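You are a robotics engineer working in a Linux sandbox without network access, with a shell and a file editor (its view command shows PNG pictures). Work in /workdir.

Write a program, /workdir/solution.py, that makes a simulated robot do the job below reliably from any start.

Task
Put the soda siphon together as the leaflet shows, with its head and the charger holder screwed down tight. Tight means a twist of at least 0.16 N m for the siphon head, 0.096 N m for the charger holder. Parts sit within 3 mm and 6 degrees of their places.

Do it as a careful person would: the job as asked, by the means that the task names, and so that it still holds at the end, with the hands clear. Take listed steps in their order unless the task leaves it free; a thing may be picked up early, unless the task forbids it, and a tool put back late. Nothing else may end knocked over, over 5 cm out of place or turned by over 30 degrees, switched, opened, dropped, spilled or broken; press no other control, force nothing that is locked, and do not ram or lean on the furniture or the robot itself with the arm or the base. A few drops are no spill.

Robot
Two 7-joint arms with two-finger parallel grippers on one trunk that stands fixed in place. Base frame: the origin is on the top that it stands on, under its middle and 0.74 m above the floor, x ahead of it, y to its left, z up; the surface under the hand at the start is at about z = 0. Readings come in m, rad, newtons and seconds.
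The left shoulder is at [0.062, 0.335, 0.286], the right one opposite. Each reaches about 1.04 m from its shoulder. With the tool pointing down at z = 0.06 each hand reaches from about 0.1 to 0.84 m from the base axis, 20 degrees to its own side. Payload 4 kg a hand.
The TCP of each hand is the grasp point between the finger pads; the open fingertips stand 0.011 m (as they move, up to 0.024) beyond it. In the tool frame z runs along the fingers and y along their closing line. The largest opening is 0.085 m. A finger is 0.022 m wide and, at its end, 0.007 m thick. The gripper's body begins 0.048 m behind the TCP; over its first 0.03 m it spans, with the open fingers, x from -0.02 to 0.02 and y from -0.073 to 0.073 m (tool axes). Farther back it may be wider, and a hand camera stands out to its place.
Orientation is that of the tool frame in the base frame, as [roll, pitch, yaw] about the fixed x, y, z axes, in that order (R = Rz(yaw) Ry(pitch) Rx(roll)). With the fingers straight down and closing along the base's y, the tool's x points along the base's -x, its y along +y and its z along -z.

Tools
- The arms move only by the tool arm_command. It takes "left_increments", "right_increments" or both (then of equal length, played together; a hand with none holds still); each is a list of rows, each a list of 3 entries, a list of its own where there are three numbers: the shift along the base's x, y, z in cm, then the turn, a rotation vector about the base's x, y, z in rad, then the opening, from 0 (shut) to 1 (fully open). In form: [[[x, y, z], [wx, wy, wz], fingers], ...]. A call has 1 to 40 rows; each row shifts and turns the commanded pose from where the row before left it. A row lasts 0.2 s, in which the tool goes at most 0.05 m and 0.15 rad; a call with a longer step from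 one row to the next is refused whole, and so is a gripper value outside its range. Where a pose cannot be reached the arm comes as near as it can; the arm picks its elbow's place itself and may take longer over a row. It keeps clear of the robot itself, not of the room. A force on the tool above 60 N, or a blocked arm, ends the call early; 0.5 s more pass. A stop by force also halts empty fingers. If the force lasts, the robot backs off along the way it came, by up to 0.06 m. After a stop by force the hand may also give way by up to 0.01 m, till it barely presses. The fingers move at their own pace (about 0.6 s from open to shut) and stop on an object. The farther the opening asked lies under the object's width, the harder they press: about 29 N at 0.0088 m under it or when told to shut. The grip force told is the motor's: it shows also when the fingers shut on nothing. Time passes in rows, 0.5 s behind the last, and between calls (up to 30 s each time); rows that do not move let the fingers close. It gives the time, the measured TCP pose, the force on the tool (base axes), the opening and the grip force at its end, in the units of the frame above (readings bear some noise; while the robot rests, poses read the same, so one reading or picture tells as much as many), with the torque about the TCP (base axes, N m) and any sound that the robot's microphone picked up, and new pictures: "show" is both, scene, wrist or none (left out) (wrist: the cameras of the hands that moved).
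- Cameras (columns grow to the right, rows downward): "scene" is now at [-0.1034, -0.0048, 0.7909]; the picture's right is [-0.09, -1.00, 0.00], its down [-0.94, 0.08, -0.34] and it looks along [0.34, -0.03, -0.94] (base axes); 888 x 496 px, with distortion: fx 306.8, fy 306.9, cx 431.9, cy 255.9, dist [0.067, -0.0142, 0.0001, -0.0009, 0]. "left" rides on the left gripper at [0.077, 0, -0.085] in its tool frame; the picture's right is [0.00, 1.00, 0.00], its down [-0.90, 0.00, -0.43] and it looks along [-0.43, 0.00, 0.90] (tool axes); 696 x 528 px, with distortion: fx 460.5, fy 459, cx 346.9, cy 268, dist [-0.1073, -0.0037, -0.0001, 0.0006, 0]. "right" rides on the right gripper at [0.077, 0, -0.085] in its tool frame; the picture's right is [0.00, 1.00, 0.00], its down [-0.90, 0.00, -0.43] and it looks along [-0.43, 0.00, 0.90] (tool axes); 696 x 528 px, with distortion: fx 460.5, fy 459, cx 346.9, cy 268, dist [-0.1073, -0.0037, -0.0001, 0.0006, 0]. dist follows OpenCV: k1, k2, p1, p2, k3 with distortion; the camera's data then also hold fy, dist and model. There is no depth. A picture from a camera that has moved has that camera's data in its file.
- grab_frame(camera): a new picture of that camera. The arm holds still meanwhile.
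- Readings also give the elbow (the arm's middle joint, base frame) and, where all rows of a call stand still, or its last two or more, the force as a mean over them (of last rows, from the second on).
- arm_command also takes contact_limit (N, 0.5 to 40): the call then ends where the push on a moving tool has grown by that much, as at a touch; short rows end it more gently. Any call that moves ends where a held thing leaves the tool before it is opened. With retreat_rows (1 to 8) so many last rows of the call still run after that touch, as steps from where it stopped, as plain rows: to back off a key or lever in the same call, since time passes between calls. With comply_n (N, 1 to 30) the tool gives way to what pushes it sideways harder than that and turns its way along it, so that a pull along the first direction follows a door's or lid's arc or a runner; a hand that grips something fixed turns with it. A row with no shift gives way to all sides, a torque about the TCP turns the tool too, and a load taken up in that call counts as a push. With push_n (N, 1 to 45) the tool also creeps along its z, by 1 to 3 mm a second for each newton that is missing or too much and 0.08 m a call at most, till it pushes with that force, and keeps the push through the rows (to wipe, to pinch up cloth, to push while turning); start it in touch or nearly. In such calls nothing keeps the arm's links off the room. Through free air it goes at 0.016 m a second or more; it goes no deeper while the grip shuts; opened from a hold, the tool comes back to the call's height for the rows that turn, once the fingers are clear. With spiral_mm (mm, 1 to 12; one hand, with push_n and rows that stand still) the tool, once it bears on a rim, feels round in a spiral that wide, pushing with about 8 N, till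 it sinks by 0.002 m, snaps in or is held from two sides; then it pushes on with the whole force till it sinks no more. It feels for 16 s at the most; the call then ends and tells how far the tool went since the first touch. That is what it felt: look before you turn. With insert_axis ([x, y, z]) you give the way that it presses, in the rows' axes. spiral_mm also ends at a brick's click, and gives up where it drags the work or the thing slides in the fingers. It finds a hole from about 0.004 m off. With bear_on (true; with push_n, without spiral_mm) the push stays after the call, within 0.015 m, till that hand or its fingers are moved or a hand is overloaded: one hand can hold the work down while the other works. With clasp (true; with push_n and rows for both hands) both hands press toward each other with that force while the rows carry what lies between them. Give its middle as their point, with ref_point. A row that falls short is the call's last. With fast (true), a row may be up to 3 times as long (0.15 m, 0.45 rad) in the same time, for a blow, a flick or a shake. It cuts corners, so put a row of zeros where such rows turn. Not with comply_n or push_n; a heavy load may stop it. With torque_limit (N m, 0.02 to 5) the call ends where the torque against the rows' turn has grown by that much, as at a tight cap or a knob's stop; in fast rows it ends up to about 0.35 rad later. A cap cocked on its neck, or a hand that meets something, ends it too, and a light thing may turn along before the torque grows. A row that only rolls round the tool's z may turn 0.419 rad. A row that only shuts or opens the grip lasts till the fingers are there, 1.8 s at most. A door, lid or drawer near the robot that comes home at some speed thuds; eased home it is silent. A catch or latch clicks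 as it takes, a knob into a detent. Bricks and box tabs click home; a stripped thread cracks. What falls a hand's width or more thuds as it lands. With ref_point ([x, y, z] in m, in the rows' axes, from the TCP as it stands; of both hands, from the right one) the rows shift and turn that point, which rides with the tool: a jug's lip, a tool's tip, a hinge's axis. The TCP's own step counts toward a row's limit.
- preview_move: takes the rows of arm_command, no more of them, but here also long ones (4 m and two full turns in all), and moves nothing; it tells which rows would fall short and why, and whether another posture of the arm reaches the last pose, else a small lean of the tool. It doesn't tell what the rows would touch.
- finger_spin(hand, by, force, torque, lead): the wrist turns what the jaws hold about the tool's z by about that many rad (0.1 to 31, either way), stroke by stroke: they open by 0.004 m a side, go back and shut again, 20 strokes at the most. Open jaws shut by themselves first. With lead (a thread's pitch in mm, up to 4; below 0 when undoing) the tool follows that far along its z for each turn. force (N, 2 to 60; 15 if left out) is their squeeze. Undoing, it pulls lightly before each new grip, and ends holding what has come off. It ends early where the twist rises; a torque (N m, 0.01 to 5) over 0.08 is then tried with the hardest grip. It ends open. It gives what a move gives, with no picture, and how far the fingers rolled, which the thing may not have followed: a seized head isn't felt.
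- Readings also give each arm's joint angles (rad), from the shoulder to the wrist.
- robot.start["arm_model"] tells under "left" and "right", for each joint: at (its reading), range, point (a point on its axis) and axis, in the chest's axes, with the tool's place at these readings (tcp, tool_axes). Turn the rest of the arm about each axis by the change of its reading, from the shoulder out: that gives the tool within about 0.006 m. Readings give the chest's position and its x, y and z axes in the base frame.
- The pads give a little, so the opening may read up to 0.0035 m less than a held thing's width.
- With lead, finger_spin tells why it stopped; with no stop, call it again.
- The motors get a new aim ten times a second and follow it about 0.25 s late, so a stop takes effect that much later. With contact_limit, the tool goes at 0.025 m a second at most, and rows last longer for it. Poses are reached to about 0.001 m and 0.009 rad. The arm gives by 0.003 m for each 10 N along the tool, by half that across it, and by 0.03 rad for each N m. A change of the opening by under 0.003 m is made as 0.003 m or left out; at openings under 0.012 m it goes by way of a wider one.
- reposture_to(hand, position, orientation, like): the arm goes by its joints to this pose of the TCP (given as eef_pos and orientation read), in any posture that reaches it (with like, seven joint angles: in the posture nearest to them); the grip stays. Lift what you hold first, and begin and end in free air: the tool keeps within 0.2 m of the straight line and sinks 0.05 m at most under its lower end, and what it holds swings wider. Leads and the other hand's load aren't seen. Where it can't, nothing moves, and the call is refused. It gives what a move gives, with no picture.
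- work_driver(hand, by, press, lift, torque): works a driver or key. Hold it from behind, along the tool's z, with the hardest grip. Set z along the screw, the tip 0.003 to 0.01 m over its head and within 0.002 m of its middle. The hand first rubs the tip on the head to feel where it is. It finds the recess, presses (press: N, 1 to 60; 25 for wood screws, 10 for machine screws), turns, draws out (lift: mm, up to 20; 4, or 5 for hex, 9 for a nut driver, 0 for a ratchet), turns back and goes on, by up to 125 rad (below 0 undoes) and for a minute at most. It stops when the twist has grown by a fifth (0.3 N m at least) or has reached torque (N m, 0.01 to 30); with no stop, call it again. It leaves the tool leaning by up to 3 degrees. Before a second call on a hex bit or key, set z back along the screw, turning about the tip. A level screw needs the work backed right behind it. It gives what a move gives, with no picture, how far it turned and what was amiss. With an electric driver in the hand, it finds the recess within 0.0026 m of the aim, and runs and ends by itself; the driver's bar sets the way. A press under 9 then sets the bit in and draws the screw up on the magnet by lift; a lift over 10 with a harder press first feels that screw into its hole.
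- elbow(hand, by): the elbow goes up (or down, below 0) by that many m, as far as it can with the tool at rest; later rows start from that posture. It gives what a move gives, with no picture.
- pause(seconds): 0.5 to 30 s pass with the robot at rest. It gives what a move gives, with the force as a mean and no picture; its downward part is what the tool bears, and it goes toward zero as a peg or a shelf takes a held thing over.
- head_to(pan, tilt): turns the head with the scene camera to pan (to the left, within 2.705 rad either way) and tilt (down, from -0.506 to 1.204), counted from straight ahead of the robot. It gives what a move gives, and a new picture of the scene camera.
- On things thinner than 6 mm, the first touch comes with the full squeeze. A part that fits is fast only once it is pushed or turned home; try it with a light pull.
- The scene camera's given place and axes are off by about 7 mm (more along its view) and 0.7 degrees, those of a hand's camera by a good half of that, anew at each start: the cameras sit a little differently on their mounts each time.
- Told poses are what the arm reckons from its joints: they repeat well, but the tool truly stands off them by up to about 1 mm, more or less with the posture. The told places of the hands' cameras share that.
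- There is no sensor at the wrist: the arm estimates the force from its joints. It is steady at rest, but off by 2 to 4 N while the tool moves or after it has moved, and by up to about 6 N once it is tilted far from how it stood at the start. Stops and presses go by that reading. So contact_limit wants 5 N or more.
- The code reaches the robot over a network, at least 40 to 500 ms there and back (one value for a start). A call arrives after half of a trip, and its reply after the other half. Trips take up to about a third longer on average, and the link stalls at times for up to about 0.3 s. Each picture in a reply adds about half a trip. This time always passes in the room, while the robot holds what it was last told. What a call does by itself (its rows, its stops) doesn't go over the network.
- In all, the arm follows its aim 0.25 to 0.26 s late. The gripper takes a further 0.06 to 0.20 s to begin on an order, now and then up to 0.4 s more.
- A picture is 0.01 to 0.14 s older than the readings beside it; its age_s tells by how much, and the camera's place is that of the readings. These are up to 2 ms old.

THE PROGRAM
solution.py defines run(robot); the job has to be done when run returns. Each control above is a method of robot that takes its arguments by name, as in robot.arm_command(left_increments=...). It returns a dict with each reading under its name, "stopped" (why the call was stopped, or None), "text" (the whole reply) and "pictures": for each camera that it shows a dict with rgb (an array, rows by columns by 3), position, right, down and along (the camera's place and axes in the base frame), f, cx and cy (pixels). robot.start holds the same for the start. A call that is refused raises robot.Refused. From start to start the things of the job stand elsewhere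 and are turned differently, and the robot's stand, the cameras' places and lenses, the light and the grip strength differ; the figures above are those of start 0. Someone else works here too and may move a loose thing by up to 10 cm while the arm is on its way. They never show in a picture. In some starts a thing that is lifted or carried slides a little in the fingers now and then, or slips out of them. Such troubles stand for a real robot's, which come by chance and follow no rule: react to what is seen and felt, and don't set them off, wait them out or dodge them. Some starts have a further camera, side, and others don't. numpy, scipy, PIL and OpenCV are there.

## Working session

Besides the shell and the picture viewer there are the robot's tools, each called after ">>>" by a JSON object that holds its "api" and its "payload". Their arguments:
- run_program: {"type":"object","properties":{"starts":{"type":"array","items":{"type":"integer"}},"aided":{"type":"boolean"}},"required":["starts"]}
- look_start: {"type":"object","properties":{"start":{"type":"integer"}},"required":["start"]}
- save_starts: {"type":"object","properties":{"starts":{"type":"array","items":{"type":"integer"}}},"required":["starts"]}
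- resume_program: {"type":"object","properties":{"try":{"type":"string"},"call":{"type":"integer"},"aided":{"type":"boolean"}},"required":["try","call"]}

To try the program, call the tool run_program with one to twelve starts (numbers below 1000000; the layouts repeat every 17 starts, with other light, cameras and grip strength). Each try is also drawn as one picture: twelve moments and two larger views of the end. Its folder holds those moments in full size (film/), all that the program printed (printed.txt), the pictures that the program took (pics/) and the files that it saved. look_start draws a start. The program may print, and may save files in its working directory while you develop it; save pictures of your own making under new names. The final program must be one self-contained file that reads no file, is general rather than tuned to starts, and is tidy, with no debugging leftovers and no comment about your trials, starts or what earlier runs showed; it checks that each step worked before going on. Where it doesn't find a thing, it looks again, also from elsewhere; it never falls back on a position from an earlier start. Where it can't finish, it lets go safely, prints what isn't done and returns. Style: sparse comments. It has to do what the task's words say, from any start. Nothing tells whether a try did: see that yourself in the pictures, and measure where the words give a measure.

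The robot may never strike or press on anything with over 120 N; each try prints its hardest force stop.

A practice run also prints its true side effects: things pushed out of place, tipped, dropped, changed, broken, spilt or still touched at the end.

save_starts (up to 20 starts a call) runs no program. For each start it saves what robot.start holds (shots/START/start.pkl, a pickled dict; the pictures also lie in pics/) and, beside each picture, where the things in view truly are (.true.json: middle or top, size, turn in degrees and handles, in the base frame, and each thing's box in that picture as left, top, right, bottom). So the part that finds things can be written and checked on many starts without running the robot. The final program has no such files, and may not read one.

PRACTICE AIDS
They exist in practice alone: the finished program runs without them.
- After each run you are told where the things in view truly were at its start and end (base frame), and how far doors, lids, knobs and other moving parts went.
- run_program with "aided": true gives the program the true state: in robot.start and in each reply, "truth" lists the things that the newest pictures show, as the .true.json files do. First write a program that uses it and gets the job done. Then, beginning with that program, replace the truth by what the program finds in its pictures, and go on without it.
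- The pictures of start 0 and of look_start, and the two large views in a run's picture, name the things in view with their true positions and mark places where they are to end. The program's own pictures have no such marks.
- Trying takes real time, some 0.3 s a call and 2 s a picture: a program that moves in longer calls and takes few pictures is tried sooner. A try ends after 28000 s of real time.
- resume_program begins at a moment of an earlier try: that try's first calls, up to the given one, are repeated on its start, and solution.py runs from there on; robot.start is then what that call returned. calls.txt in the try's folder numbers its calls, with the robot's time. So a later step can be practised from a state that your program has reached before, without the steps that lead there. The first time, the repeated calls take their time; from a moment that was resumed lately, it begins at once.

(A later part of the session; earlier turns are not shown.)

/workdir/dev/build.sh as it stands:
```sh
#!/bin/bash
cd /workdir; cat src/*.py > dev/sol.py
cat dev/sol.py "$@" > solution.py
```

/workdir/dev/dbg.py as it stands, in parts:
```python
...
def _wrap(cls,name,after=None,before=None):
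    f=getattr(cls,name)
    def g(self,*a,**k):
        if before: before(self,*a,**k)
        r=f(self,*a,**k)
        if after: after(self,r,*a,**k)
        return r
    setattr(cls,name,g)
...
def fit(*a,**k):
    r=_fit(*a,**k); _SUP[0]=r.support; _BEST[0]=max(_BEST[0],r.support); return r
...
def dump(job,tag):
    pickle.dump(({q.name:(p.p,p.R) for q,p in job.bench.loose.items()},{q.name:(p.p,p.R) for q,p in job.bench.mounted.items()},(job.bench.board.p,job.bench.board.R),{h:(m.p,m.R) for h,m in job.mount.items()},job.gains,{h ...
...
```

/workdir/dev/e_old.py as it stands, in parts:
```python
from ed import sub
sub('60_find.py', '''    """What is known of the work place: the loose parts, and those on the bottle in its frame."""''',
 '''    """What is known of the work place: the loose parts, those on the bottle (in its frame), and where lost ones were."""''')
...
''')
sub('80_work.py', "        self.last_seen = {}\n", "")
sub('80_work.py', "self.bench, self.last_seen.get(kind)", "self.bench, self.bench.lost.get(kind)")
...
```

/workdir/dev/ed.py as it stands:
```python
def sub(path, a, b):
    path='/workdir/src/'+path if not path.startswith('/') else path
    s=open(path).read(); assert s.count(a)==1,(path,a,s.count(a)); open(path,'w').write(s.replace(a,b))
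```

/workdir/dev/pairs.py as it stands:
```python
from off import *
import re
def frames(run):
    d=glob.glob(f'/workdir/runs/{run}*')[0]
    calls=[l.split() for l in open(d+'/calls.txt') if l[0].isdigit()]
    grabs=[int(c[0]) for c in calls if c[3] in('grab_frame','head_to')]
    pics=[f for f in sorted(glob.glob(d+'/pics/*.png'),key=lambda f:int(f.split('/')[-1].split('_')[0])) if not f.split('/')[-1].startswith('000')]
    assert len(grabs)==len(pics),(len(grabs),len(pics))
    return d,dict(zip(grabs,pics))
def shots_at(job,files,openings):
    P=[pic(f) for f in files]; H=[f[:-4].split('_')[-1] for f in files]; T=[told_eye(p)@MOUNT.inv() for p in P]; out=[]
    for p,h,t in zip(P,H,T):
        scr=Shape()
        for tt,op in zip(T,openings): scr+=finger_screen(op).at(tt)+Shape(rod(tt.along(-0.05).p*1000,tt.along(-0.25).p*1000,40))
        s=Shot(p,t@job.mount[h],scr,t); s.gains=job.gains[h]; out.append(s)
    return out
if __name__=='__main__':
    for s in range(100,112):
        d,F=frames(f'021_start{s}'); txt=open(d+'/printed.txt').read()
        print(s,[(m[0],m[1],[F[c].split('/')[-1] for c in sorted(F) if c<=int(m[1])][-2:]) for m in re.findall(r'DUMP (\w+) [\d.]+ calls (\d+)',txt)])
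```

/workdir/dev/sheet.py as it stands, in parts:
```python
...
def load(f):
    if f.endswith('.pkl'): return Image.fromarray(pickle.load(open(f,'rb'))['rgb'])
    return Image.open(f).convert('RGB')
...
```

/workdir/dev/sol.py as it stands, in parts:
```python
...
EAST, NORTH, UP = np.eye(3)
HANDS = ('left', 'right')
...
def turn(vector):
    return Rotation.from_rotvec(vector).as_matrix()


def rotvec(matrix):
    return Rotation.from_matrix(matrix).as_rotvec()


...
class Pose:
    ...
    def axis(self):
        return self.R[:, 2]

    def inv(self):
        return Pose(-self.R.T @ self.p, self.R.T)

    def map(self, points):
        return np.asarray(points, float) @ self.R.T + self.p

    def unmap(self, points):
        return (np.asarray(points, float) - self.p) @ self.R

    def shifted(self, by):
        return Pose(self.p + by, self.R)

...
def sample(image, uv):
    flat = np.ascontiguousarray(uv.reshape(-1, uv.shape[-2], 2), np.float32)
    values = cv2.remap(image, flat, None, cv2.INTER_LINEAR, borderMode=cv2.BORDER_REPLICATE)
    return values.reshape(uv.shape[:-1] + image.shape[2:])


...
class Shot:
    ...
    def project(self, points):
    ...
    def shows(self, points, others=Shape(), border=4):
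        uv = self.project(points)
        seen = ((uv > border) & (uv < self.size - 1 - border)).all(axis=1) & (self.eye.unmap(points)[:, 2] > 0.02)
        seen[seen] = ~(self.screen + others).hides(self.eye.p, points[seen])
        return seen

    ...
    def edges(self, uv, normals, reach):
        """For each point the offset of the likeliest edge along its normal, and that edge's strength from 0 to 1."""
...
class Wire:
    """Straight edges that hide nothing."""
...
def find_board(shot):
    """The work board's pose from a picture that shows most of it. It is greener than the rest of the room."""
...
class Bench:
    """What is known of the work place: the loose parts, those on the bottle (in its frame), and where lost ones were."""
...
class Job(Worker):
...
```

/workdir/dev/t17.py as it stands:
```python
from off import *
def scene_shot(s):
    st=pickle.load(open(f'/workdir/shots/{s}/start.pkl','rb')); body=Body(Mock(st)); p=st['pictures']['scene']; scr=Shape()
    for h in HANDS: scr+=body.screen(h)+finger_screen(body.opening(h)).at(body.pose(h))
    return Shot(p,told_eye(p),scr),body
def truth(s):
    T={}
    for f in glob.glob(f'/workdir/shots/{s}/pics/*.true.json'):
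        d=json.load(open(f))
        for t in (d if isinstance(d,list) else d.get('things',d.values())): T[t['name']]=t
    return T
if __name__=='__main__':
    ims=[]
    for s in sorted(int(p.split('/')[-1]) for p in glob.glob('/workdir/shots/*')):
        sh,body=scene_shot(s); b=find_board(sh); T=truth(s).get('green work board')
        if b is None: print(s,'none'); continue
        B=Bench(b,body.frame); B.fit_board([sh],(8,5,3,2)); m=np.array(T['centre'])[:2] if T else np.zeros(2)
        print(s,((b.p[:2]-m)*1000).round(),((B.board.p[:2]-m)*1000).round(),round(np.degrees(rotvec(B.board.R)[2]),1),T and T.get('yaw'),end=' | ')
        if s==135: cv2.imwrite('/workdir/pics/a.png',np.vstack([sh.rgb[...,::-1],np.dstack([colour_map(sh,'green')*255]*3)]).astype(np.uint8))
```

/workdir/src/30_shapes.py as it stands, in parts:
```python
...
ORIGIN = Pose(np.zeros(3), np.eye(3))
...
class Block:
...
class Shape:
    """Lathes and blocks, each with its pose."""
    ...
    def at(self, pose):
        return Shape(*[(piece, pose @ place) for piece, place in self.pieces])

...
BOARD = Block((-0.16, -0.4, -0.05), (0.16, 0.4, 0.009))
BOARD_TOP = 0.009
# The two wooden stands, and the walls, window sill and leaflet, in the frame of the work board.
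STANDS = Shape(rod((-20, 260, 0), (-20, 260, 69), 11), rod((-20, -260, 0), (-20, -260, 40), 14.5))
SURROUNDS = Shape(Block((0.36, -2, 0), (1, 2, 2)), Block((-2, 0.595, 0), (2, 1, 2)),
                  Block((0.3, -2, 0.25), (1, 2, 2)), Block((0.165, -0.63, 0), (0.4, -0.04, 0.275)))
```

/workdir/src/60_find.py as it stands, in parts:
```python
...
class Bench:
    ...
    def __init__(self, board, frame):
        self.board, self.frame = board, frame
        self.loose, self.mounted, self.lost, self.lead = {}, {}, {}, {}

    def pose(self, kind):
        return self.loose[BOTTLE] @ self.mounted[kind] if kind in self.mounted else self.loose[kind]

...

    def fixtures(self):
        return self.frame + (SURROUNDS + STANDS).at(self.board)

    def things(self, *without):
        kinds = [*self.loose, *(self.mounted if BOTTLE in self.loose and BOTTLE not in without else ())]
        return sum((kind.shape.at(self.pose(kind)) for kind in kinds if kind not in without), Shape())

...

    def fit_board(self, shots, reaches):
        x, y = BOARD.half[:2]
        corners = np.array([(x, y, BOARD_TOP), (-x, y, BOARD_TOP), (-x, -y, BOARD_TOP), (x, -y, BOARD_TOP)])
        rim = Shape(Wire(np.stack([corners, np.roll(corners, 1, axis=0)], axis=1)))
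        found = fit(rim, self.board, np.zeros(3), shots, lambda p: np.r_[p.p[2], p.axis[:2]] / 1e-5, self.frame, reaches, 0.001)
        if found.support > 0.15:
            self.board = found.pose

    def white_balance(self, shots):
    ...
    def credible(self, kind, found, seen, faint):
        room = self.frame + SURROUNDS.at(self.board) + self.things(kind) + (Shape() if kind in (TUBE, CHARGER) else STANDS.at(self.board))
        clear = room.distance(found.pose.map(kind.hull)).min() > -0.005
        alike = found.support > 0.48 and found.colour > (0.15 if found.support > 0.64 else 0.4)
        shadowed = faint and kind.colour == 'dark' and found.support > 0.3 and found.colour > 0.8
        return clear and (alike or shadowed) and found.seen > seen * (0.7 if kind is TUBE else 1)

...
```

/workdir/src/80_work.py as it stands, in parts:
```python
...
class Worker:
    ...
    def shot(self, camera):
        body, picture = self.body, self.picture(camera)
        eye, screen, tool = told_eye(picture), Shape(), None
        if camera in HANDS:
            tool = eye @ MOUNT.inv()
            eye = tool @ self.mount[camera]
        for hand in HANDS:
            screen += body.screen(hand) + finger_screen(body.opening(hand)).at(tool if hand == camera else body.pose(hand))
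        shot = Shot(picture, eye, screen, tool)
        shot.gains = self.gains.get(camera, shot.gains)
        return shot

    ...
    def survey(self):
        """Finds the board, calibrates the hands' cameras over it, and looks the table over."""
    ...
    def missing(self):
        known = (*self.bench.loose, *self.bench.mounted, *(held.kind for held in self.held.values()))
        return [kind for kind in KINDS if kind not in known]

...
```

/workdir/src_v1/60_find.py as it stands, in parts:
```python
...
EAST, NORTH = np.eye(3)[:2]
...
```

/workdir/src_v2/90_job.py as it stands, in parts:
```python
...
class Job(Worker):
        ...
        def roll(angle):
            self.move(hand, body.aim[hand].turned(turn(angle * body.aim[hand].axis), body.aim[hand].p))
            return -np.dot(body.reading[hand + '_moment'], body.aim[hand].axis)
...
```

View /workdir/pics/a.png

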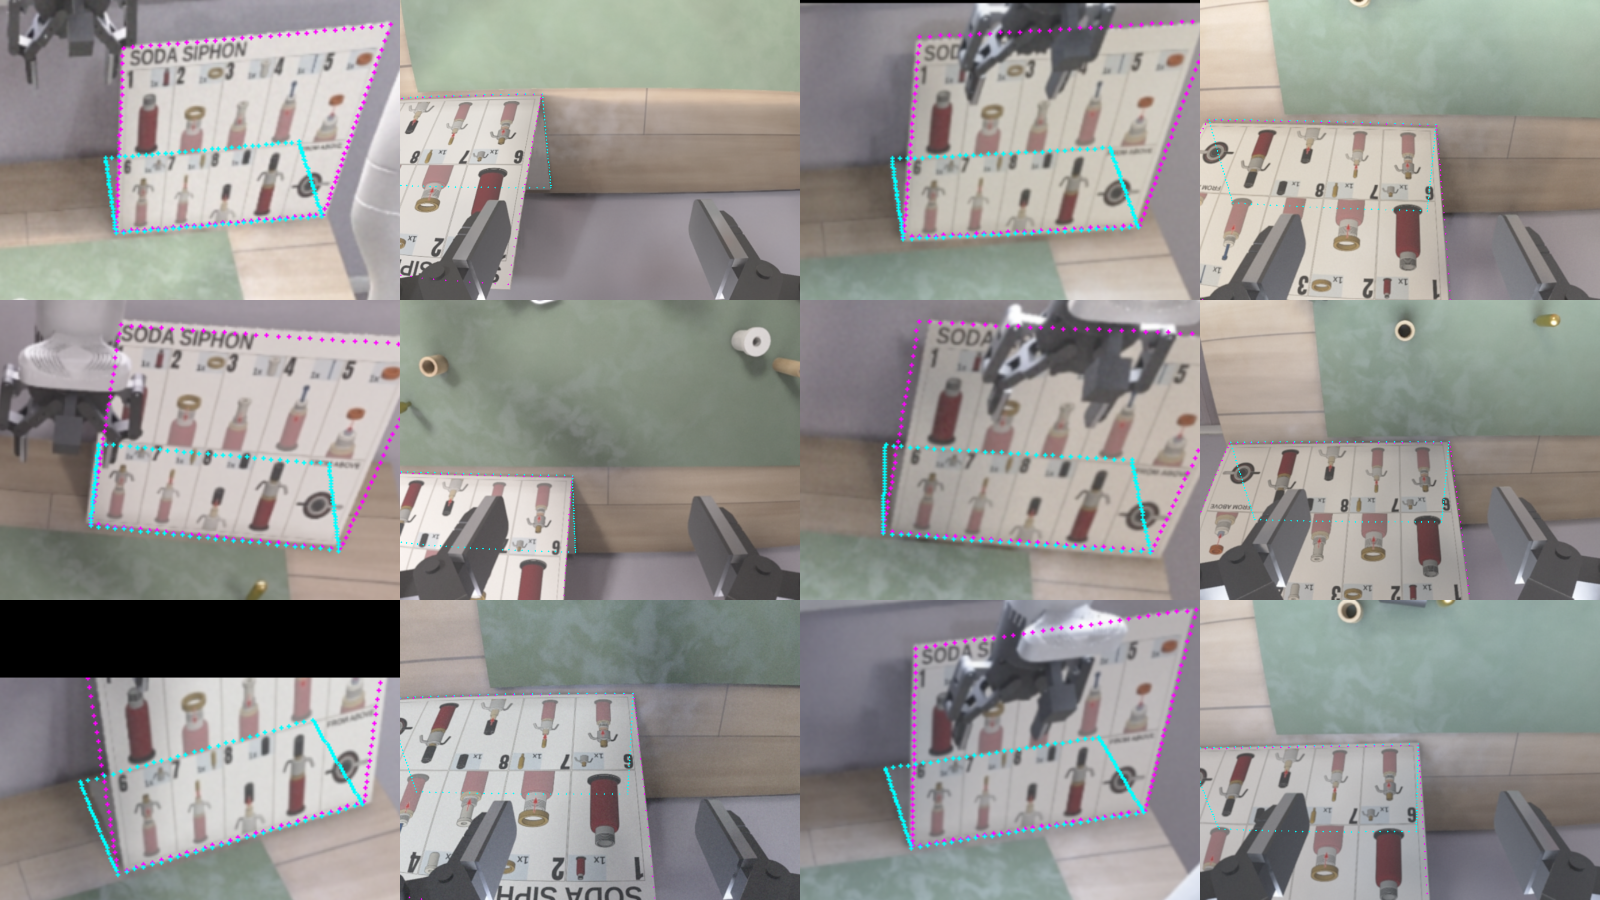

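```bash
cd /workdir && cat > /tmp/e.py <<'EOF'
from ed import sub
sub('30_shapes.py', '''# The two wooden stands, and the walls, window sill and leaflet, in the frame of the work board.
''', '''# The two wooden stands, the walls with the window sill, and the corner where the leaflet is, in the work board's frame.
''')
sub('30_shapes.py', '''SURROUNDS = Shape(Block((0.36, -2, 0), (1, 2, 2)), Block((-2, 0.595, 0), (2, 1, 2)),
                  Block((0.3, -2, 0.25), (1, 2, 2)), Block((0.165, -0.63, 0), (0.4, -0.04, 0.275)))
''', '''WALLS = Shape(Block((0.36, -2, 0), (1, 2, 2)), Block((-2, 0.595, 0), (2, 1, 2)), Block((0.3, -2, 0.25), (1, 2, 2)))
CORNER = Block((0.165, -0.63, 0), (0.4, -0.04, 0.275))
# The leaflet leans back from the middle of its lower edge.
LEAN = Pose([0, 0, 0.005], turn(0.504 * NORTH))
LEAFLET = Shape((Block((-0.002, -0.212, -0.005), (0.2, 0.212, 0.3)), LEAN))
LEAFLET_CORNERS = LEAN.map([(0, 0.21, 0), (0, 0.21, 0.297), (0, -0.21, 0.297), (0, -0.21, 0)])
''')
sub('60_find.py', '''        self.board, self.frame = board, frame
''', '''        self.board, self.frame, self.leaflet = board, frame, Shape(CORNER)
''')
sub('60_find.py', '''    def fixtures(self):
        return self.frame + (SURROUNDS + STANDS).at(self.board)
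''', '''    def surrounds(self):
        return self.frame + (WALLS + self.leaflet).at(self.board)

    def fixtures(self):
        return self.surrounds() + STANDS.at(self.board)
''')
sub('60_find.py', "room = self.frame + SURROUNDS.at(self.board) + self.things(kind)", "room = self.surrounds() + self.things(kind)")
sub('60_find.py', '''    def fit_board(self, shots, reaches):
        x, y = BOARD.half[:2]
        corners = np.array([(x, y, BOARD_TOP), (-x, y, BOARD_TOP), (-x, -y, BOARD_TOP), (x, -y, BOARD_TOP)])
        rim = Shape(Wire(np.stack([corners, np.roll(corners, 1, axis=0)], axis=1)))
        found = fit(rim, self.board, np.zeros(3), shots, lambda p: np.r_[p.p[2], p.axis[:2]] / 1e-5, self.frame, reaches, 0.001)
        if found.support > 0.15:
            self.board = found.pose
''', '''    def fit_rim(self, corners, pose, shots, reaches):
        """Slides and turns a four-cornered thing on the table till its rim lies on edges."""
        rim = Shape(Wire(np.stack([corners, np.roll(corners, 1, axis=0)], axis=1)))
        return fit(rim, pose, np.zeros(3), shots, lambda p: np.r_[p.p[2], p.axis[:2]] / 1e-5, self.frame, reaches, 0.001)

    def fit_board(self, shots, reaches):
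        x, y = BOARD.half[:2]
        found = self.fit_rim(np.array([(x, y, 0), (-x, y, 0), (-x, -y, 0), (x, -y, 0)]) + BOARD_TOP * UP, self.board, shots, reaches)
        if found.support > 0.15:
            self.board = found.pose

    def find_leaflet(self, shots):
        """Looks along the leaflet's corner for its two pale sides. Till they are found, all the corner is kept clear of."""
        sides = np.linspace(LEAFLET_CORNERS[[0, 3]], LEAFLET_CORNERS[[1, 2]], 30).reshape(-1, 3)

        def paleness(pose):
            inner, outer = (pose.map(sides * [1, share, 1]) for share in (0.965, 1.035))
            return sum(np.clip(np.log((sample(shot.rgb, shot.project(inner)) + 10) / (sample(shot.rgb, shot.project(outer)) + 10)),
                               -0.25, 0.25)[shot.shows(inner, self.frame), 2].sum() for shot in shots)
        places = [self.board @ ORIGIN.shifted([0.18, CORNER.middle[1] + y, 0]) for y in np.arange(-0.1, 0.1, 0.004)]
        found = self.fit_rim(LEAFLET_CORNERS, max(places, key=paleness), shots, (12, 8, 5, 3, 2, 1.2))
        if found.support > 0.3:
            self.leaflet = LEAFLET.at(self.board.inv() @ found.pose)
''')
sub('80_work.py', '''        for hand in HANDS:
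            self.gains[hand] = bench.white_balance''', '''        bench.find_leaflet(shots['left'] + shots['right'])
        for hand in HANDS:
            self.gains[hand] = bench.white_balance''')
EOF
PYTHONPATH=dev python3 /tmp/e.py && cat > dev/x6.py <<'EOF'

def _rim(self,r,corners,pose,*a): print('   rim',r.pose.p,round(np.degrees(rotvec(r.pose.R)[2]),1),'from',pose.p,'sup',round(r.support,2),'seen',round(r.seen,2),'mid',r.pose.map([0.0965,0,0]))
_wrap(Bench,'fit_rim',_rim)
def run(robot):
    job=Job(robot); job.survey(); dump(job,'survey'); print('gains',job.gains,'missing',[k.name for k in job.missing()])
EOF
dev/build.sh dev/dbg.py dev/x6.py && python3 -c "import solution" && python3 dev/unused.py
```

```text
unused ['run']
outline {'eye'}
attrs []
undefined set()
long [(391, 136), (400, 136), (1087, 139), (1300, 144), (1496, 143), (1637, 144), (1874, 136), (1893, 136)]
```

>>> {"api": "run_program", "payload": {"starts": [135,132,138,126,130,133,121,128]}}

```text
start 135: the program ran to its end; ended at 56 s after 37 calls; force stops 0; side effects: none; picture: runs/030_start135/film.png
truly, at the start (base frame, m): siphon bottle middle [0.224, 0.182, 0.09], turned -21.0 degrees; neck collar middle [0.232, 0.386, 0.015], turned -159.0 degrees; level sleeve middle [0.105, 0.092, 0.025], turned 70.0 degrees; riser tube middle [0.287, 0.282, 0.091], turned -90.0 degrees; rubber seal middle [0.221, 0.304, 0.014], turned -22.0 degrees; soda charger middle [0.296, -0.28, 0.042], turned 144.0 degrees; siphon head middle [0.183, -0.176, 0.034], turned 10.0 degrees; charger holder middle [0.145, -0.047, 0.026], turned 96.0 degrees; green work board middle [0.307, 0.022, 0.035], turned -90.0 degrees
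truly, at the end (base frame, m): siphon bottle middle [0.224, 0.182, 0.09], turned -21.0 degrees; neck collar middle [0.232, 0.386, 0.015], turned -159.0 degrees; level sleeve middle [0.105, 0.092, 0.025], turned 70.0 degrees; riser tube middle [0.287, 0.282, 0.091], turned -90.0 degrees; rubber seal middle [0.221, 0.304, 0.014], turned -22.0 degrees; soda charger middle [0.296, -0.28, 0.042], turned 144.0 degrees; siphon head middle [0.183, -0.176, 0.034], turned 10.0 degrees; charger holder middle [0.145, -0.047, 0.026], turned 96.0 degrees; green work board middle [0.307, 0.022, 0.035], turned -90.0 degrees
   rim [ 0.303  0.022 -0.   ] 0.4 from [0.304 0.02  0.   ] sup 0.72 seen 0.95 mid [ 0.4    0.023 -0.   ]
   rim [ 0.307  0.022 -0.   ] -0.1 from [ 0.303  0.022 -0.   ] sup 0.58 seen 0.41 mid [ 0.404  0.022 -0.   ]
   rim [ 0.481 -0.368  0.   ] -0.2 from [ 0.486 -0.366 -0.   ] sup 0.91 seen 0.2 mid [ 0.577 -0.368  0.   ]
DUMP survey 55.3 calls 37
gains {'left': array([0.94 , 1.   , 0.983], dtype=float32), 'right': array([0.94 , 1.   , 1.039], dtype=float32)} missing []

start 132: the program ran to its end; ended at 49 s after 37 calls; force stops 0; side effects: none; picture: runs/030_start132/film.png
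truly, at the start (base frame, m): siphon bottle middle [0.101, -0.23, 0.085], turned -87.0 degrees; neck collar middle [0.199, 0.228, 0.015], turned -56.0 degrees; level sleeve middle [0.189, 0.306, 0.034], turned 110.0 degrees; riser tube middle [0.277, 0.203, 0.091], turned -89.0 degrees; rubber seal middle [0.252, -0.003, 0.014], turned -11.0 degrees; soda charger middle [0.293, -0.348, 0.042], turned 29.0 degrees; siphon head middle [0.114, -0.003, 0.025], turned -162.0 degrees; charger holder middle [0.222, -0.426, 0.027], turned -9.0 degrees; siphon leaflet middle [0.577, -0.441, 0.133], turned -90.0 degrees; green work board middle [0.301, -0.057, 0.035], turned -89.0 degrees
truly, at the end (base frame, m): siphon bottle middle [0.101, -0.23, 0.085], turned -87.0 degrees; neck collar middle [0.199, 0.228, 0.015], turned -56.0 degrees; level sleeve middle [0.189, 0.306, 0.034], turned 110.0 degrees; riser tube middle [0.277, 0.203, 0.091], turned -89.0 degrees; rubber seal middle [0.252, -0.003, 0.014], turned -11.0 degrees; soda charger middle [0.293, -0.348, 0.042], turned 29.0 degrees; siphon head middle [0.114, -0.003, 0.025], turned -162.0 degrees; charger holder middle [0.222, -0.426, 0.027], turned -9.0 degrees; green work board middle [0.301, -0.057, 0.035], turned -89.0 degrees
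   rim [ 0.305 -0.047 -0.   ] 1.4 from [ 0.304 -0.044  0.   ] sup 0.51 seen 0.94 mid [ 0.401 -0.045 -0.   ]
   rim [ 0.302 -0.055 -0.   ] 0.9 from [ 0.305 -0.047 -0.   ] sup 0.64 seen 0.41 mid [ 0.399 -0.053 -0.   ]
   rim [ 0.483 -0.442 -0.   ] 0.2 from [ 0.488 -0.439 -0.   ] sup 0.93 seen 0.25 mid [ 0.579 -0.442 -0.   ]
DUMP survey 48.8 calls 37
gains {'left': array([0.94 , 1.   , 1.012], dtype=float32), 'right': array([0.942, 1.   , 1.029], dtype=float32)} missing []

start 138: the program ran to its end; ended at 44 s after 37 calls; force stops 0; side effects: none; picture: runs/030_start138/film.png
truly, at the start (base frame, m): siphon bottle middle [0.126, -0.187, 0.081], turned 178.0 degrees; neck collar middle [0.288, 0.066, 0.015], turned -130.0 degrees; level sleeve middle [0.303, 0.28, 0.034], turned 80.0 degrees; riser tube middle [0.337, 0.182, 0.091], turned -90.0 degrees; rubber seal middle [0.188, 0.141, 0.011], turned -150.0 degrees; soda charger middle [0.312, -0.388, 0.042], turned -143.0 degrees; siphon head middle [0.293, -0.297, 0.034], turned 23.0 degrees; charger holder middle [0.165, -0.087, 0.018], turned -108.0 degrees; siphon leaflet middle [0.633, -0.433, 0.133], turned -92.0 degrees; green work board middle [0.357, -0.078, 0.035], turned -90.0 degrees
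truly, at the end (base frame, m): siphon bottle middle [0.126, -0.187, 0.081], turned 178.0 degrees; neck collar middle [0.288, 0.066, 0.015], turned -130.0 degrees; level sleeve middle [0.303, 0.28, 0.034], turned 80.0 degrees; riser tube middle [0.337, 0.182, 0.091], turned -90.0 degrees; rubber seal middle [0.188, 0.141, 0.011], turned -150.0 degrees; soda charger middle [0.312, -0.388, 0.042], turned -143.0 degrees; siphon head middle [0.293, -0.297, 0.034], turned 23.0 degrees; charger holder middle [0.165, -0.087, 0.018], turned -108.0 degrees; green work board middle [0.357, -0.078, 0.035], turned -90.0 degrees
   rim [ 0.368 -0.08   0.   ] 0.3 from [ 0.368 -0.076  0.   ] sup 0.67 seen 0.96 mid [ 0.464 -0.079  0.   ]
   rim [ 0.357 -0.08  -0.   ] 0.0 from [ 0.368 -0.08   0.   ] sup 0.63 seen 0.41 mid [ 0.454 -0.08  -0.   ]
   rim [ 0.537 -0.432 -0.   ] -1.4 from [ 0.537 -0.435 -0.   ] sup 0.9 seen 0.25 mid [ 0.633 -0.434 -0.   ]
DUMP survey 43.5 calls 37
gains {'left': array([0.94 , 1.   , 1.013], dtype=float32), 'right': array([0.975, 1.   , 1.022], dtype=float32)} missing []

start 126: the program ran to its end; ended at 55 s after 37 calls; force stops 0; side effects: none; picture: runs/030_start126/film.png
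truly, at the start (base frame, m): siphon bottle middle [0.174, 0.041, 0.087], turned -140.0 degrees; neck collar middle [0.261, 0.375, 0.015], turned -35.0 degrees; level sleeve middle [0.305, 0.211, 0.034], turned -8.0 degrees; riser tube middle [0.337, 0.282, 0.091], turned -90.0 degrees; rubber seal middle [0.218, 0.298, 0.014], turned -73.0 degrees; soda charger middle [0.398, -0.308, 0.042], turned -32.0 degrees; siphon head middle [0.224, -0.102, 0.034], turned 36.0 degrees; charger holder middle [0.223, -0.356, 0.027], turned -136.0 degrees; green work board middle [0.357, 0.022, 0.035], turned -90.0 degrees
truly, at the end (base frame, m): siphon bottle middle [0.174, 0.041, 0.087], turned -140.0 degrees; neck collar middle [0.261, 0.375, 0.015], turned -35.0 degrees; level sleeve middle [0.305, 0.211, 0.034], turned -8.0 degrees; riser tube middle [0.337, 0.282, 0.091], turned -90.0 degrees; rubber seal middle [0.218, 0.298, 0.014], turned -73.0 degrees; soda charger middle [0.398, -0.308, 0.042], turned -32.0 degrees; siphon head middle [0.224, -0.102, 0.034], turned 36.0 degrees; charger holder middle [0.223, -0.356, 0.027], turned -136.0 degrees; green work board middle [0.357, 0.022, 0.035], turned -90.0 degrees
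   rim [0.355 0.027 0.   ] -0.4 from [0.356 0.028 0.   ] sup 0.66 seen 1.0 mid [0.452 0.027 0.   ]
   rim [ 0.357  0.021 -0.   ] 0.0 from [0.355 0.027 0.   ] sup 0.55 seen 0.43 mid [ 0.453  0.021 -0.   ]
   rim [ 0.535 -0.392 -0.   ] -0.9 from [ 0.537 -0.39  -0.   ] sup 0.75 seen 0.21 mid [ 0.631 -0.393 -0.   ]
DUMP survey 54.7 calls 37
gains {'left': array([0.968, 1.   , 1.036], dtype=float32), 'right': array([0.982, 1.   , 1.013], dtype=float32)} missing []

start 130: the program ran to its end; ended at 59 s after 37 calls; force stops 0; side effects: none; picture: runs/030_start130/film.png
truly, at the start (base frame, m): siphon bottle middle [0.113, -0.061, 0.081], turned 34.0 degrees; neck collar middle [0.174, 0.265, 0.01], turned -96.0 degrees; level sleeve middle [0.294, 0.424, 0.034], turned -75.0 degrees; riser tube middle [0.337, 0.332, 0.091], turned -90.0 degrees; rubber seal middle [0.229, 0.052, 0.014], turned -29.0 degrees; soda charger middle [0.317, 0.021, 0.042], turned 82.0 degrees; siphon head middle [0.248, -0.329, 0.033], turned -112.0 degrees; charger holder middle [0.14, -0.142, 0.018], turned -49.0 degrees; siphon leaflet middle [0.627, -0.318, 0.133], turned -90.0 degrees; green work board middle [0.357, 0.072, 0.035], turned -90.0 degrees
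truly, at the end (base frame, m): siphon bottle middle [0.113, -0.061, 0.081], turned 34.0 degrees; neck collar middle [0.174, 0.265, 0.01], turned -96.0 degrees; level sleeve middle [0.294, 0.424, 0.034], turned -75.0 degrees; riser tube middle [0.337, 0.332, 0.091], turned -90.0 degrees; rubber seal middle [0.229, 0.052, 0.014], turned -29.0 degrees; soda charger middle [0.317, 0.021, 0.042], turned 82.0 degrees; siphon head middle [0.248, -0.329, 0.033], turned -112.0 degrees; charger holder middle [0.14, -0.142, 0.018], turned -49.0 degrees; green work board middle [0.357, 0.072, 0.035], turned -90.0 degrees
   rim [ 0.352  0.071 -0.   ] 0.3 from [0.352 0.068 0.   ] sup 0.59 seen 0.98 mid [ 0.449  0.071 -0.   ]
   rim [ 0.357  0.071 -0.   ] -0.1 from [ 0.352  0.071 -0.   ] sup 0.65 seen 0.4 mid [ 0.453  0.071 -0.   ]
   rim [ 0.529 -0.318 -0.   ] -0.1 from [ 0.536 -0.316 -0.   ] sup 0.9 seen 0.18 mid [ 0.625 -0.318 -0.   ]
DUMP survey 58.6 calls 37
gains {'left': array([1.01 , 1.   , 0.949], dtype=float32), 'right': array([0.977, 1.   , 0.949], dtype=float32)} missing []

start 133: the program ran to its end; ended at 50 s after 31 calls; force stops 0; side effects: none; picture: runs/030_start133/film.png
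truly, at the start (base frame, m): siphon bottle middle [0.16, -0.046, 0.085], turned -87.0 degrees; neck collar middle [0.259, -0.114, 0.015], turned 67.0 degrees; level sleeve middle [0.161, -0.126, 0.025], turned 152.0 degrees; riser tube middle [0.337, 0.132, 0.091], turned -90.0 degrees; rubber seal middle [0.217, 0.265, 0.014], turned -121.0 degrees; soda charger middle [0.325, -0.27, 0.042], turned -23.0 degrees; siphon head middle [0.167, -0.275, 0.025], turned -124.0 degrees; charger holder middle [0.312, -0.322, 0.027], turned -7.0 degrees; green work board middle [0.357, -0.128, 0.035], turned -90.0 degrees; siphon leaflet middle [0.634, -0.504, 0.133], turned -89.0 degrees
truly, at the end (base frame, m): siphon bottle middle [0.16, -0.046, 0.085], turned -87.0 degrees; neck collar middle [0.259, -0.114, 0.015], turned 67.0 degrees; level sleeve middle [0.161, -0.126, 0.025], turned 152.0 degrees; riser tube middle [0.337, 0.132, 0.091], turned -90.0 degrees; rubber seal middle [0.217, 0.265, 0.014], turned -121.0 degrees; soda charger middle [0.325, -0.27, 0.042], turned -23.0 degrees; siphon head middle [0.167, -0.275, 0.025], turned -124.0 degrees; charger holder middle [0.312, -0.322, 0.027], turned -7.0 degrees; green work board middle [0.357, -0.128, 0.035], turned -90.0 degrees
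   rim [ 0.362 -0.127  0.   ] -0.2 from [ 0.364 -0.128  0.   ] sup 0.52 seen 0.94 mid [ 0.458 -0.128  0.   ]
   rim [ 0.357 -0.128 -0.   ] -0.0 from [ 0.362 -0.127  0.   ] sup 0.68 seen 0.43 mid [ 0.454 -0.128 -0.   ]
   rim [ 0.539 -0.505 -0.   ] 0.9 from [ 0.537 -0.499 -0.   ] sup 0.92 seen 0.27 mid [ 0.636 -0.504 -0.   ]
DUMP survey 49.6 calls 31
gains {'left': array([1.009, 1.   , 1.012], dtype=float32), 'right': array([0.964, 1.   , 1.051], dtype=float32)} missing []

start 121: the program ran to its end; ended at 50 s after 37 calls; force stops 0; side effects: none; picture: runs/030_start121/film.png
truly, at the start (base frame, m): siphon bottle middle [0.126, -0.187, 0.081], turned 178.0 degrees; neck collar middle [0.288, 0.066, 0.015], turned -130.0 degrees; level sleeve middle [0.303, 0.28, 0.034], turned 80.0 degrees; riser tube middle [0.337, 0.182, 0.091], turned -90.0 degrees; rubber seal middle [0.188, 0.141, 0.011], turned -150.0 degrees; soda charger middle [0.312, -0.388, 0.042], turned -143.0 degrees; siphon head middle [0.293, -0.297, 0.034], turned 23.0 degrees; charger holder middle [0.165, -0.087, 0.018], turned -108.0 degrees; green work board middle [0.357, -0.078, 0.035], turned -90.0 degrees; siphon leaflet middle [0.633, -0.433, 0.133], turned -92.0 degrees
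truly, at the end (base frame, m): siphon bottle middle [0.126, -0.187, 0.081], turned 178.0 degrees; neck collar middle [0.288, 0.066, 0.015], turned -130.0 degrees; level sleeve middle [0.303, 0.28, 0.034], turned 80.0 degrees; riser tube middle [0.337, 0.182, 0.091], turned -90.0 degrees; rubber seal middle [0.188, 0.141, 0.011], turned -150.0 degrees; soda charger middle [0.312, -0.388, 0.042], turned -143.0 degrees; siphon head middle [0.293, -0.297, 0.034], turned 23.0 degrees; charger holder middle [0.165, -0.087, 0.018], turned -108.0 degrees; green work board middle [0.357, -0.078, 0.035], turned -90.0 degrees
   rim [ 0.377 -0.064  0.   ] -0.2 from [ 0.38  -0.072  0.   ] sup 0.46 seen 0.99 mid [ 0.474 -0.064  0.   ]
   rim [ 0.356 -0.078 -0.   ] 0.0 from [ 0.377 -0.064  0.   ] sup 0.61 seen 0.45 mid [ 0.453 -0.078 -0.   ]
   rim [ 0.536 -0.428 -0.   ] -1.4 from [ 0.537 -0.424 -0.   ] sup 0.94 seen 0.25 mid [ 0.632 -0.43  -0.   ]
DUMP survey 49.5 calls 37
gains {'left': array([0.969, 1.   , 1.007], dtype=float32), 'right': array([0.925, 1.   , 1.019], dtype=float32)} missing []

start 128: the program ran to its end; ended at 56 s after 34 calls; force stops 0; side effects: none; picture: runs/030_start128/film.png
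truly, at the start (base frame, m): siphon bottle middle [0.252, 0.042, 0.09], turned -40.0 degrees; neck collar middle [0.223, 0.207, 0.015], turned 178.0 degrees; level sleeve middle [0.117, 0.165, 0.016], turned 86.0 degrees; riser tube middle [0.287, 0.382, 0.091], turned -90.0 degrees; rubber seal middle [0.24, 0.457, 0.014], turned 77.0 degrees; soda charger middle [0.286, -0.25, 0.042], turned 33.0 degrees; siphon head middle [0.134, -0.042, 0.026], turned 73.0 degrees; charger holder middle [0.162, 0.091, 0.027], turned -102.0 degrees; green work board middle [0.307, 0.122, 0.035], turned -90.0 degrees; siphon leaflet middle [0.585, -0.234, 0.133], turned -90.0 degrees
truly, at the end (base frame, m): siphon bottle middle [0.252, 0.042, 0.09], turned -40.0 degrees; neck collar middle [0.223, 0.207, 0.015], turned 178.0 degrees; level sleeve middle [0.117, 0.165, 0.016], turned 86.0 degrees; riser tube middle [0.287, 0.382, 0.091], turned -90.0 degrees; rubber seal middle [0.24, 0.457, 0.014], turned 77.0 degrees; soda charger middle [0.286, -0.25, 0.042], turned 33.0 degrees; siphon head middle [0.134, -0.042, 0.026], turned 73.0 degrees; charger holder middle [0.162, 0.091, 0.027], turned -102.0 degrees; green work board middle [0.307, 0.122, 0.035], turned -90.0 degrees
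   rim [0.32  0.124 0.   ] -0.9 from [0.324 0.128 0.   ] sup 0.4 seen 0.89 mid [0.417 0.122 0.   ]
   rim [ 0.308  0.122 -0.   ] -0.0 from [0.32  0.124 0.   ] sup 0.69 seen 0.42 mid [ 0.405  0.122 -0.   ]
   rim [ 0.489 -0.291 -0.   ] -0.3 from [ 0.488 -0.293 -0.   ] sup 0.72 seen 0.17 mid [ 0.586 -0.292  0.   ]
DUMP survey 54.9 calls 34
gains {'left': array([1.049, 1.   , 0.926], dtype=float32), 'right': array([1.058, 1.   , 0.922], dtype=float32)} missing []
```

```bash
cd /workdir/dev && cat > t21.py <<'EOF'
from pairs import *
def survey_shots(run):
    d,F=frames(run); job=load(run,'survey'); fs=[F[c] for c in sorted(F)][:15]
    L=[f for f in fs if 'left' in f][3:7]; R=[f for f in fs if 'right' in f][3:7]
    return job,[shots_at(job,[f],[0.085])[0] for f in L+R]
TRUE={135:(0.577,-0.368),132:(0.577,-0.441),138:(0.633,-0.433),126:(0.634,-0.255),130:(0.627,-0.318),133:(0.634,-0.504),121:(0.633,-0.433),128:(0.585,-0.234)}
if __name__=='__main__':
    rows=[]
    for s in (126,128,135):
        job,S=survey_shots(f'030_start{s}'); P=Pose([TRUE[s][0]-0.0965,TRUE[s][1],0],np.eye(3)); row=[]
        for sh in (S[0],S[4],S[5]):
            im=np.ascontiguousarray(sh.rgb.astype(np.uint8)[...,::-1])
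            for a,e in zip(LEAFLET_CORNERS,np.roll(LEAFLET_CORNERS,1,0)):
                for u in sh.project(P.map(np.linspace(a,e,30))):
                    if np.abs(u).max()<2000: cv2.circle(im,(int(u[0]),int(u[1])),2,(255,0,255),-1)
            row.append(cv2.resize(im,(420,318)))
        rows.append(np.hstack(row))
    cv2.imwrite('/workdir/pics/a.png',np.vstack(rows))
EOF
python3 t21.py
```

```text
(no output)
```

View /workdir/pics/a.png

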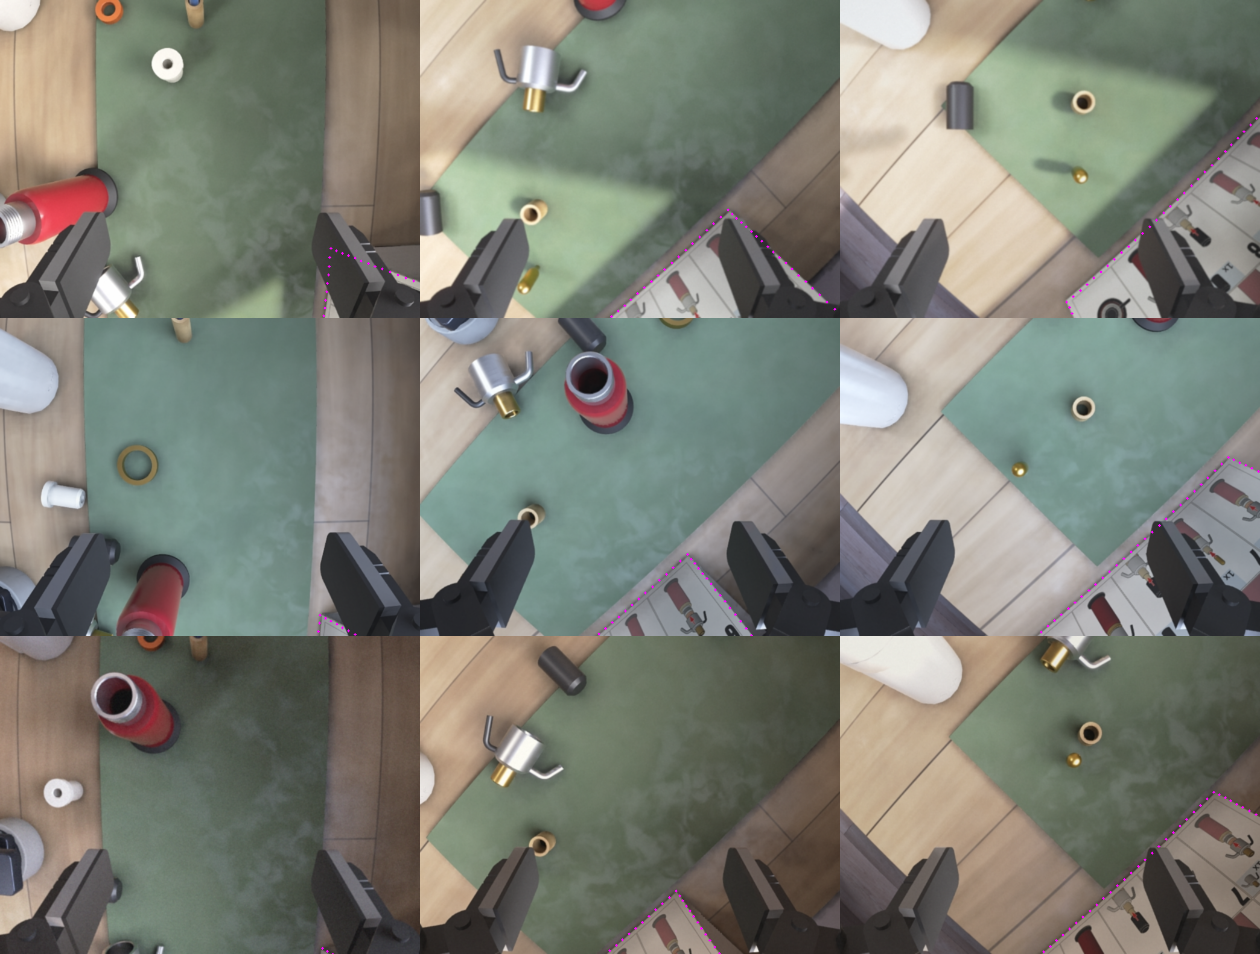

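```bash
cd /workdir/dev && cat > t22.py <<'EOF'
from t17 import *
sides=np.linspace(LEAFLET_CORNERS[[0,3]],LEAFLET_CORNERS[[1,2]],30).reshape(-1,3)
KN={}
A=sorted(int(p.split('/')[-1]) for p in glob.glob('/workdir/shots/*'))
for s in A:
    l=truth(s).get('siphon leaflet')
    if l: KN[s%17]=l['centre']
ims=[]
for s in A:
    sh,body=scene_shot(s); B=Bench(find_board(sh),body.frame); B.fit_board([sh],(8,5,3,2))
    def paleness(pose,c):
        inner,outer=(pose.map(sides*[1,k,1]) for k in (0.97,1.04))
        return np.clip(np.log((sample(sh.rgb,sh.project(inner))+10)/(sample(sh.rgb,sh.project(outer))+10)),-c,c)[sh.shows(inner,B.frame),2].sum()/c/60
    ys=np.arange(-0.12,0.12,0.003); P=[B.board@ORIGIN.shifted([0.18,CORNER.middle[1]+y,0]) for y in ys]
    out=[]
    for c in (0.1,):
        v=np.array([paleness(p,c) for p in P]); i=v.argmax(); second=v[np.abs(ys-ys[i])>0.02].max()
        f=B.fit_rim(LEAFLET_CORNERS,P[i],[sh],(4,3,2,1.2))
        rel=B.board.unmap(f.pose.map([0.0965,0,0]))[:2]
        tb=np.array(truth(s)['green work board']['centre'])
        out.append(f"{v[i]:.2f}/{second:.2f} sup {f.support:.2f} seen {f.seen:.2f} rel {rel} err {((rel-(np.array(KN[s%17])-tb)[:2])*1000).round() if s%17 in KN else ''}")
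    print(s,s%17,*out)
EOF
python3 t22.py
```

```text
0 0 0.97/0.44 sup 0.62 seen 0.96 rel [ 0.281 -0.392] err [11. -2.]
1 1 0.56/0.45 sup 0.69 seen 0.71 rel [ 0.28  -0.367] err [2. 5.]
2 2 0.98/0.33 sup 0.67 seen 0.77 rel [ 0.273 -0.344] err [-3. 11.]
3 3 0.63/0.37 sup 0.85 seen 0.57 rel [ 0.269 -0.39 ] err 
4 4 0.87/0.39 sup 0.70 seen 0.91 rel [ 0.264 -0.392] err 
5 5 0.61/0.31 sup 0.89 seen 0.56 rel [ 0.28  -0.387] err [-0. -5.]
6 6 0.79/0.27 sup 0.62 seen 0.83 rel [ 0.277 -0.32 ] err [ 2. -8.]
7 7 0.73/0.35 sup 0.72 seen 0.87 rel [ 0.277 -0.276] err [0. 1.]
8 8 0.50/0.32 sup 0.62 seen 0.56 rel [ 0.282 -0.376] err 
9 9 0.84/0.36 sup 0.70 seen 0.92 rel [ 0.273 -0.355] err [-5.  1.]
10 10 0.86/0.44 sup 0.72 seen 0.95 rel [ 0.278 -0.388] err [-1.  4.]
11 11 0.98/0.30 sup 0.78 seen 0.76 rel [ 0.268 -0.389] err [-2.  1.]
12 12 0.65/0.48 sup 0.70 seen 0.79 rel [ 0.271 -0.388] err 
13 13 0.67/0.32 sup 0.92 seen 0.58 rel [ 0.27  -0.388] err [-6. -4.]
14 14 0.93/0.25 sup 0.65 seen 0.91 rel [ 0.278 -0.375] err [1. 1.]
15 15 0.90/0.40 sup 0.74 seen 0.89 rel [ 0.268 -0.388] err [-2.  2.]
16 16 0.50/0.31 sup 0.76 seen 0.52 rel [ 0.26  -0.393] err 
135 16 0.50/0.36 sup 0.71 seen 0.72 rel [ 0.279 -0.388] err 
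141 5 0.49/0.36 sup 0.86 seen 0.60 rel [ 0.279 -0.383] err [-1. -1.]
142 6 0.90/0.30 sup 0.85 seen 0.76 rel [ 0.275 -0.315] err [-0. -3.]
143 7 0.84/0.35 sup 0.58 seen 0.84 rel [ 0.282 -0.288] err [  5. -11.]
144 8 0.49/0.33 sup 0.81 seen 0.60 rel [ 0.271 -0.371] err 
145 9 0.72/0.37 sup 0.87 seen 0.59 rel [ 0.28  -0.355] err [2. 1.]
146 10 0.79/0.49 sup 0.74 seen 0.95 rel [ 0.279 -0.376] err [ 0. 16.]
147 11 0.88/0.35 sup 0.74 seen 0.87 rel [ 0.268 -0.387] err [-2.  3.]
148 12 0.50/0.34 sup 0.68 seen 0.67 rel [ 0.276 -0.393] err 
149 13 1.00/0.33 sup 0.65 seen 0.86 rel [ 0.271 -0.387] err [-5. -3.]
150 14 0.67/0.24 sup 0.60 seen 0.59 rel [ 0.281 -0.374] err [4. 2.]
151 15 0.97/0.42 sup 0.59 seen 0.90 rel [ 0.271 -0.393] err [ 1. -3.]
152 16 0.49/0.39 sup 0.76 seen 0.61 rel [ 0.268 -0.389] err 
153 0 0.50/0.41 sup 0.61 seen 0.75 rel [ 0.275 -0.385] err [5. 5.]
154 1 0.84/0.40 sup 0.56 seen 0.90 rel [ 0.282 -0.385] err [  4. -13.]
155 2 0.98/0.31 sup 0.71 seen 0.90 rel [ 0.273 -0.352] err [-3.  3.]
156 3 0.78/0.45 sup 0.50 seen 0.80 rel [ 0.277 -0.393] err 
157 4 0.71/0.42 sup 0.75 seen 0.61 rel [ 0.264 -0.388] err 
158 5 0.83/0.37 sup 0.62 seen 0.94 rel [ 0.282 -0.386] err [ 2. -4.]
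159 6 0.96/0.40 sup 0.69 seen 0.78 rel [ 0.279 -0.325] err [  4. -13.]
```

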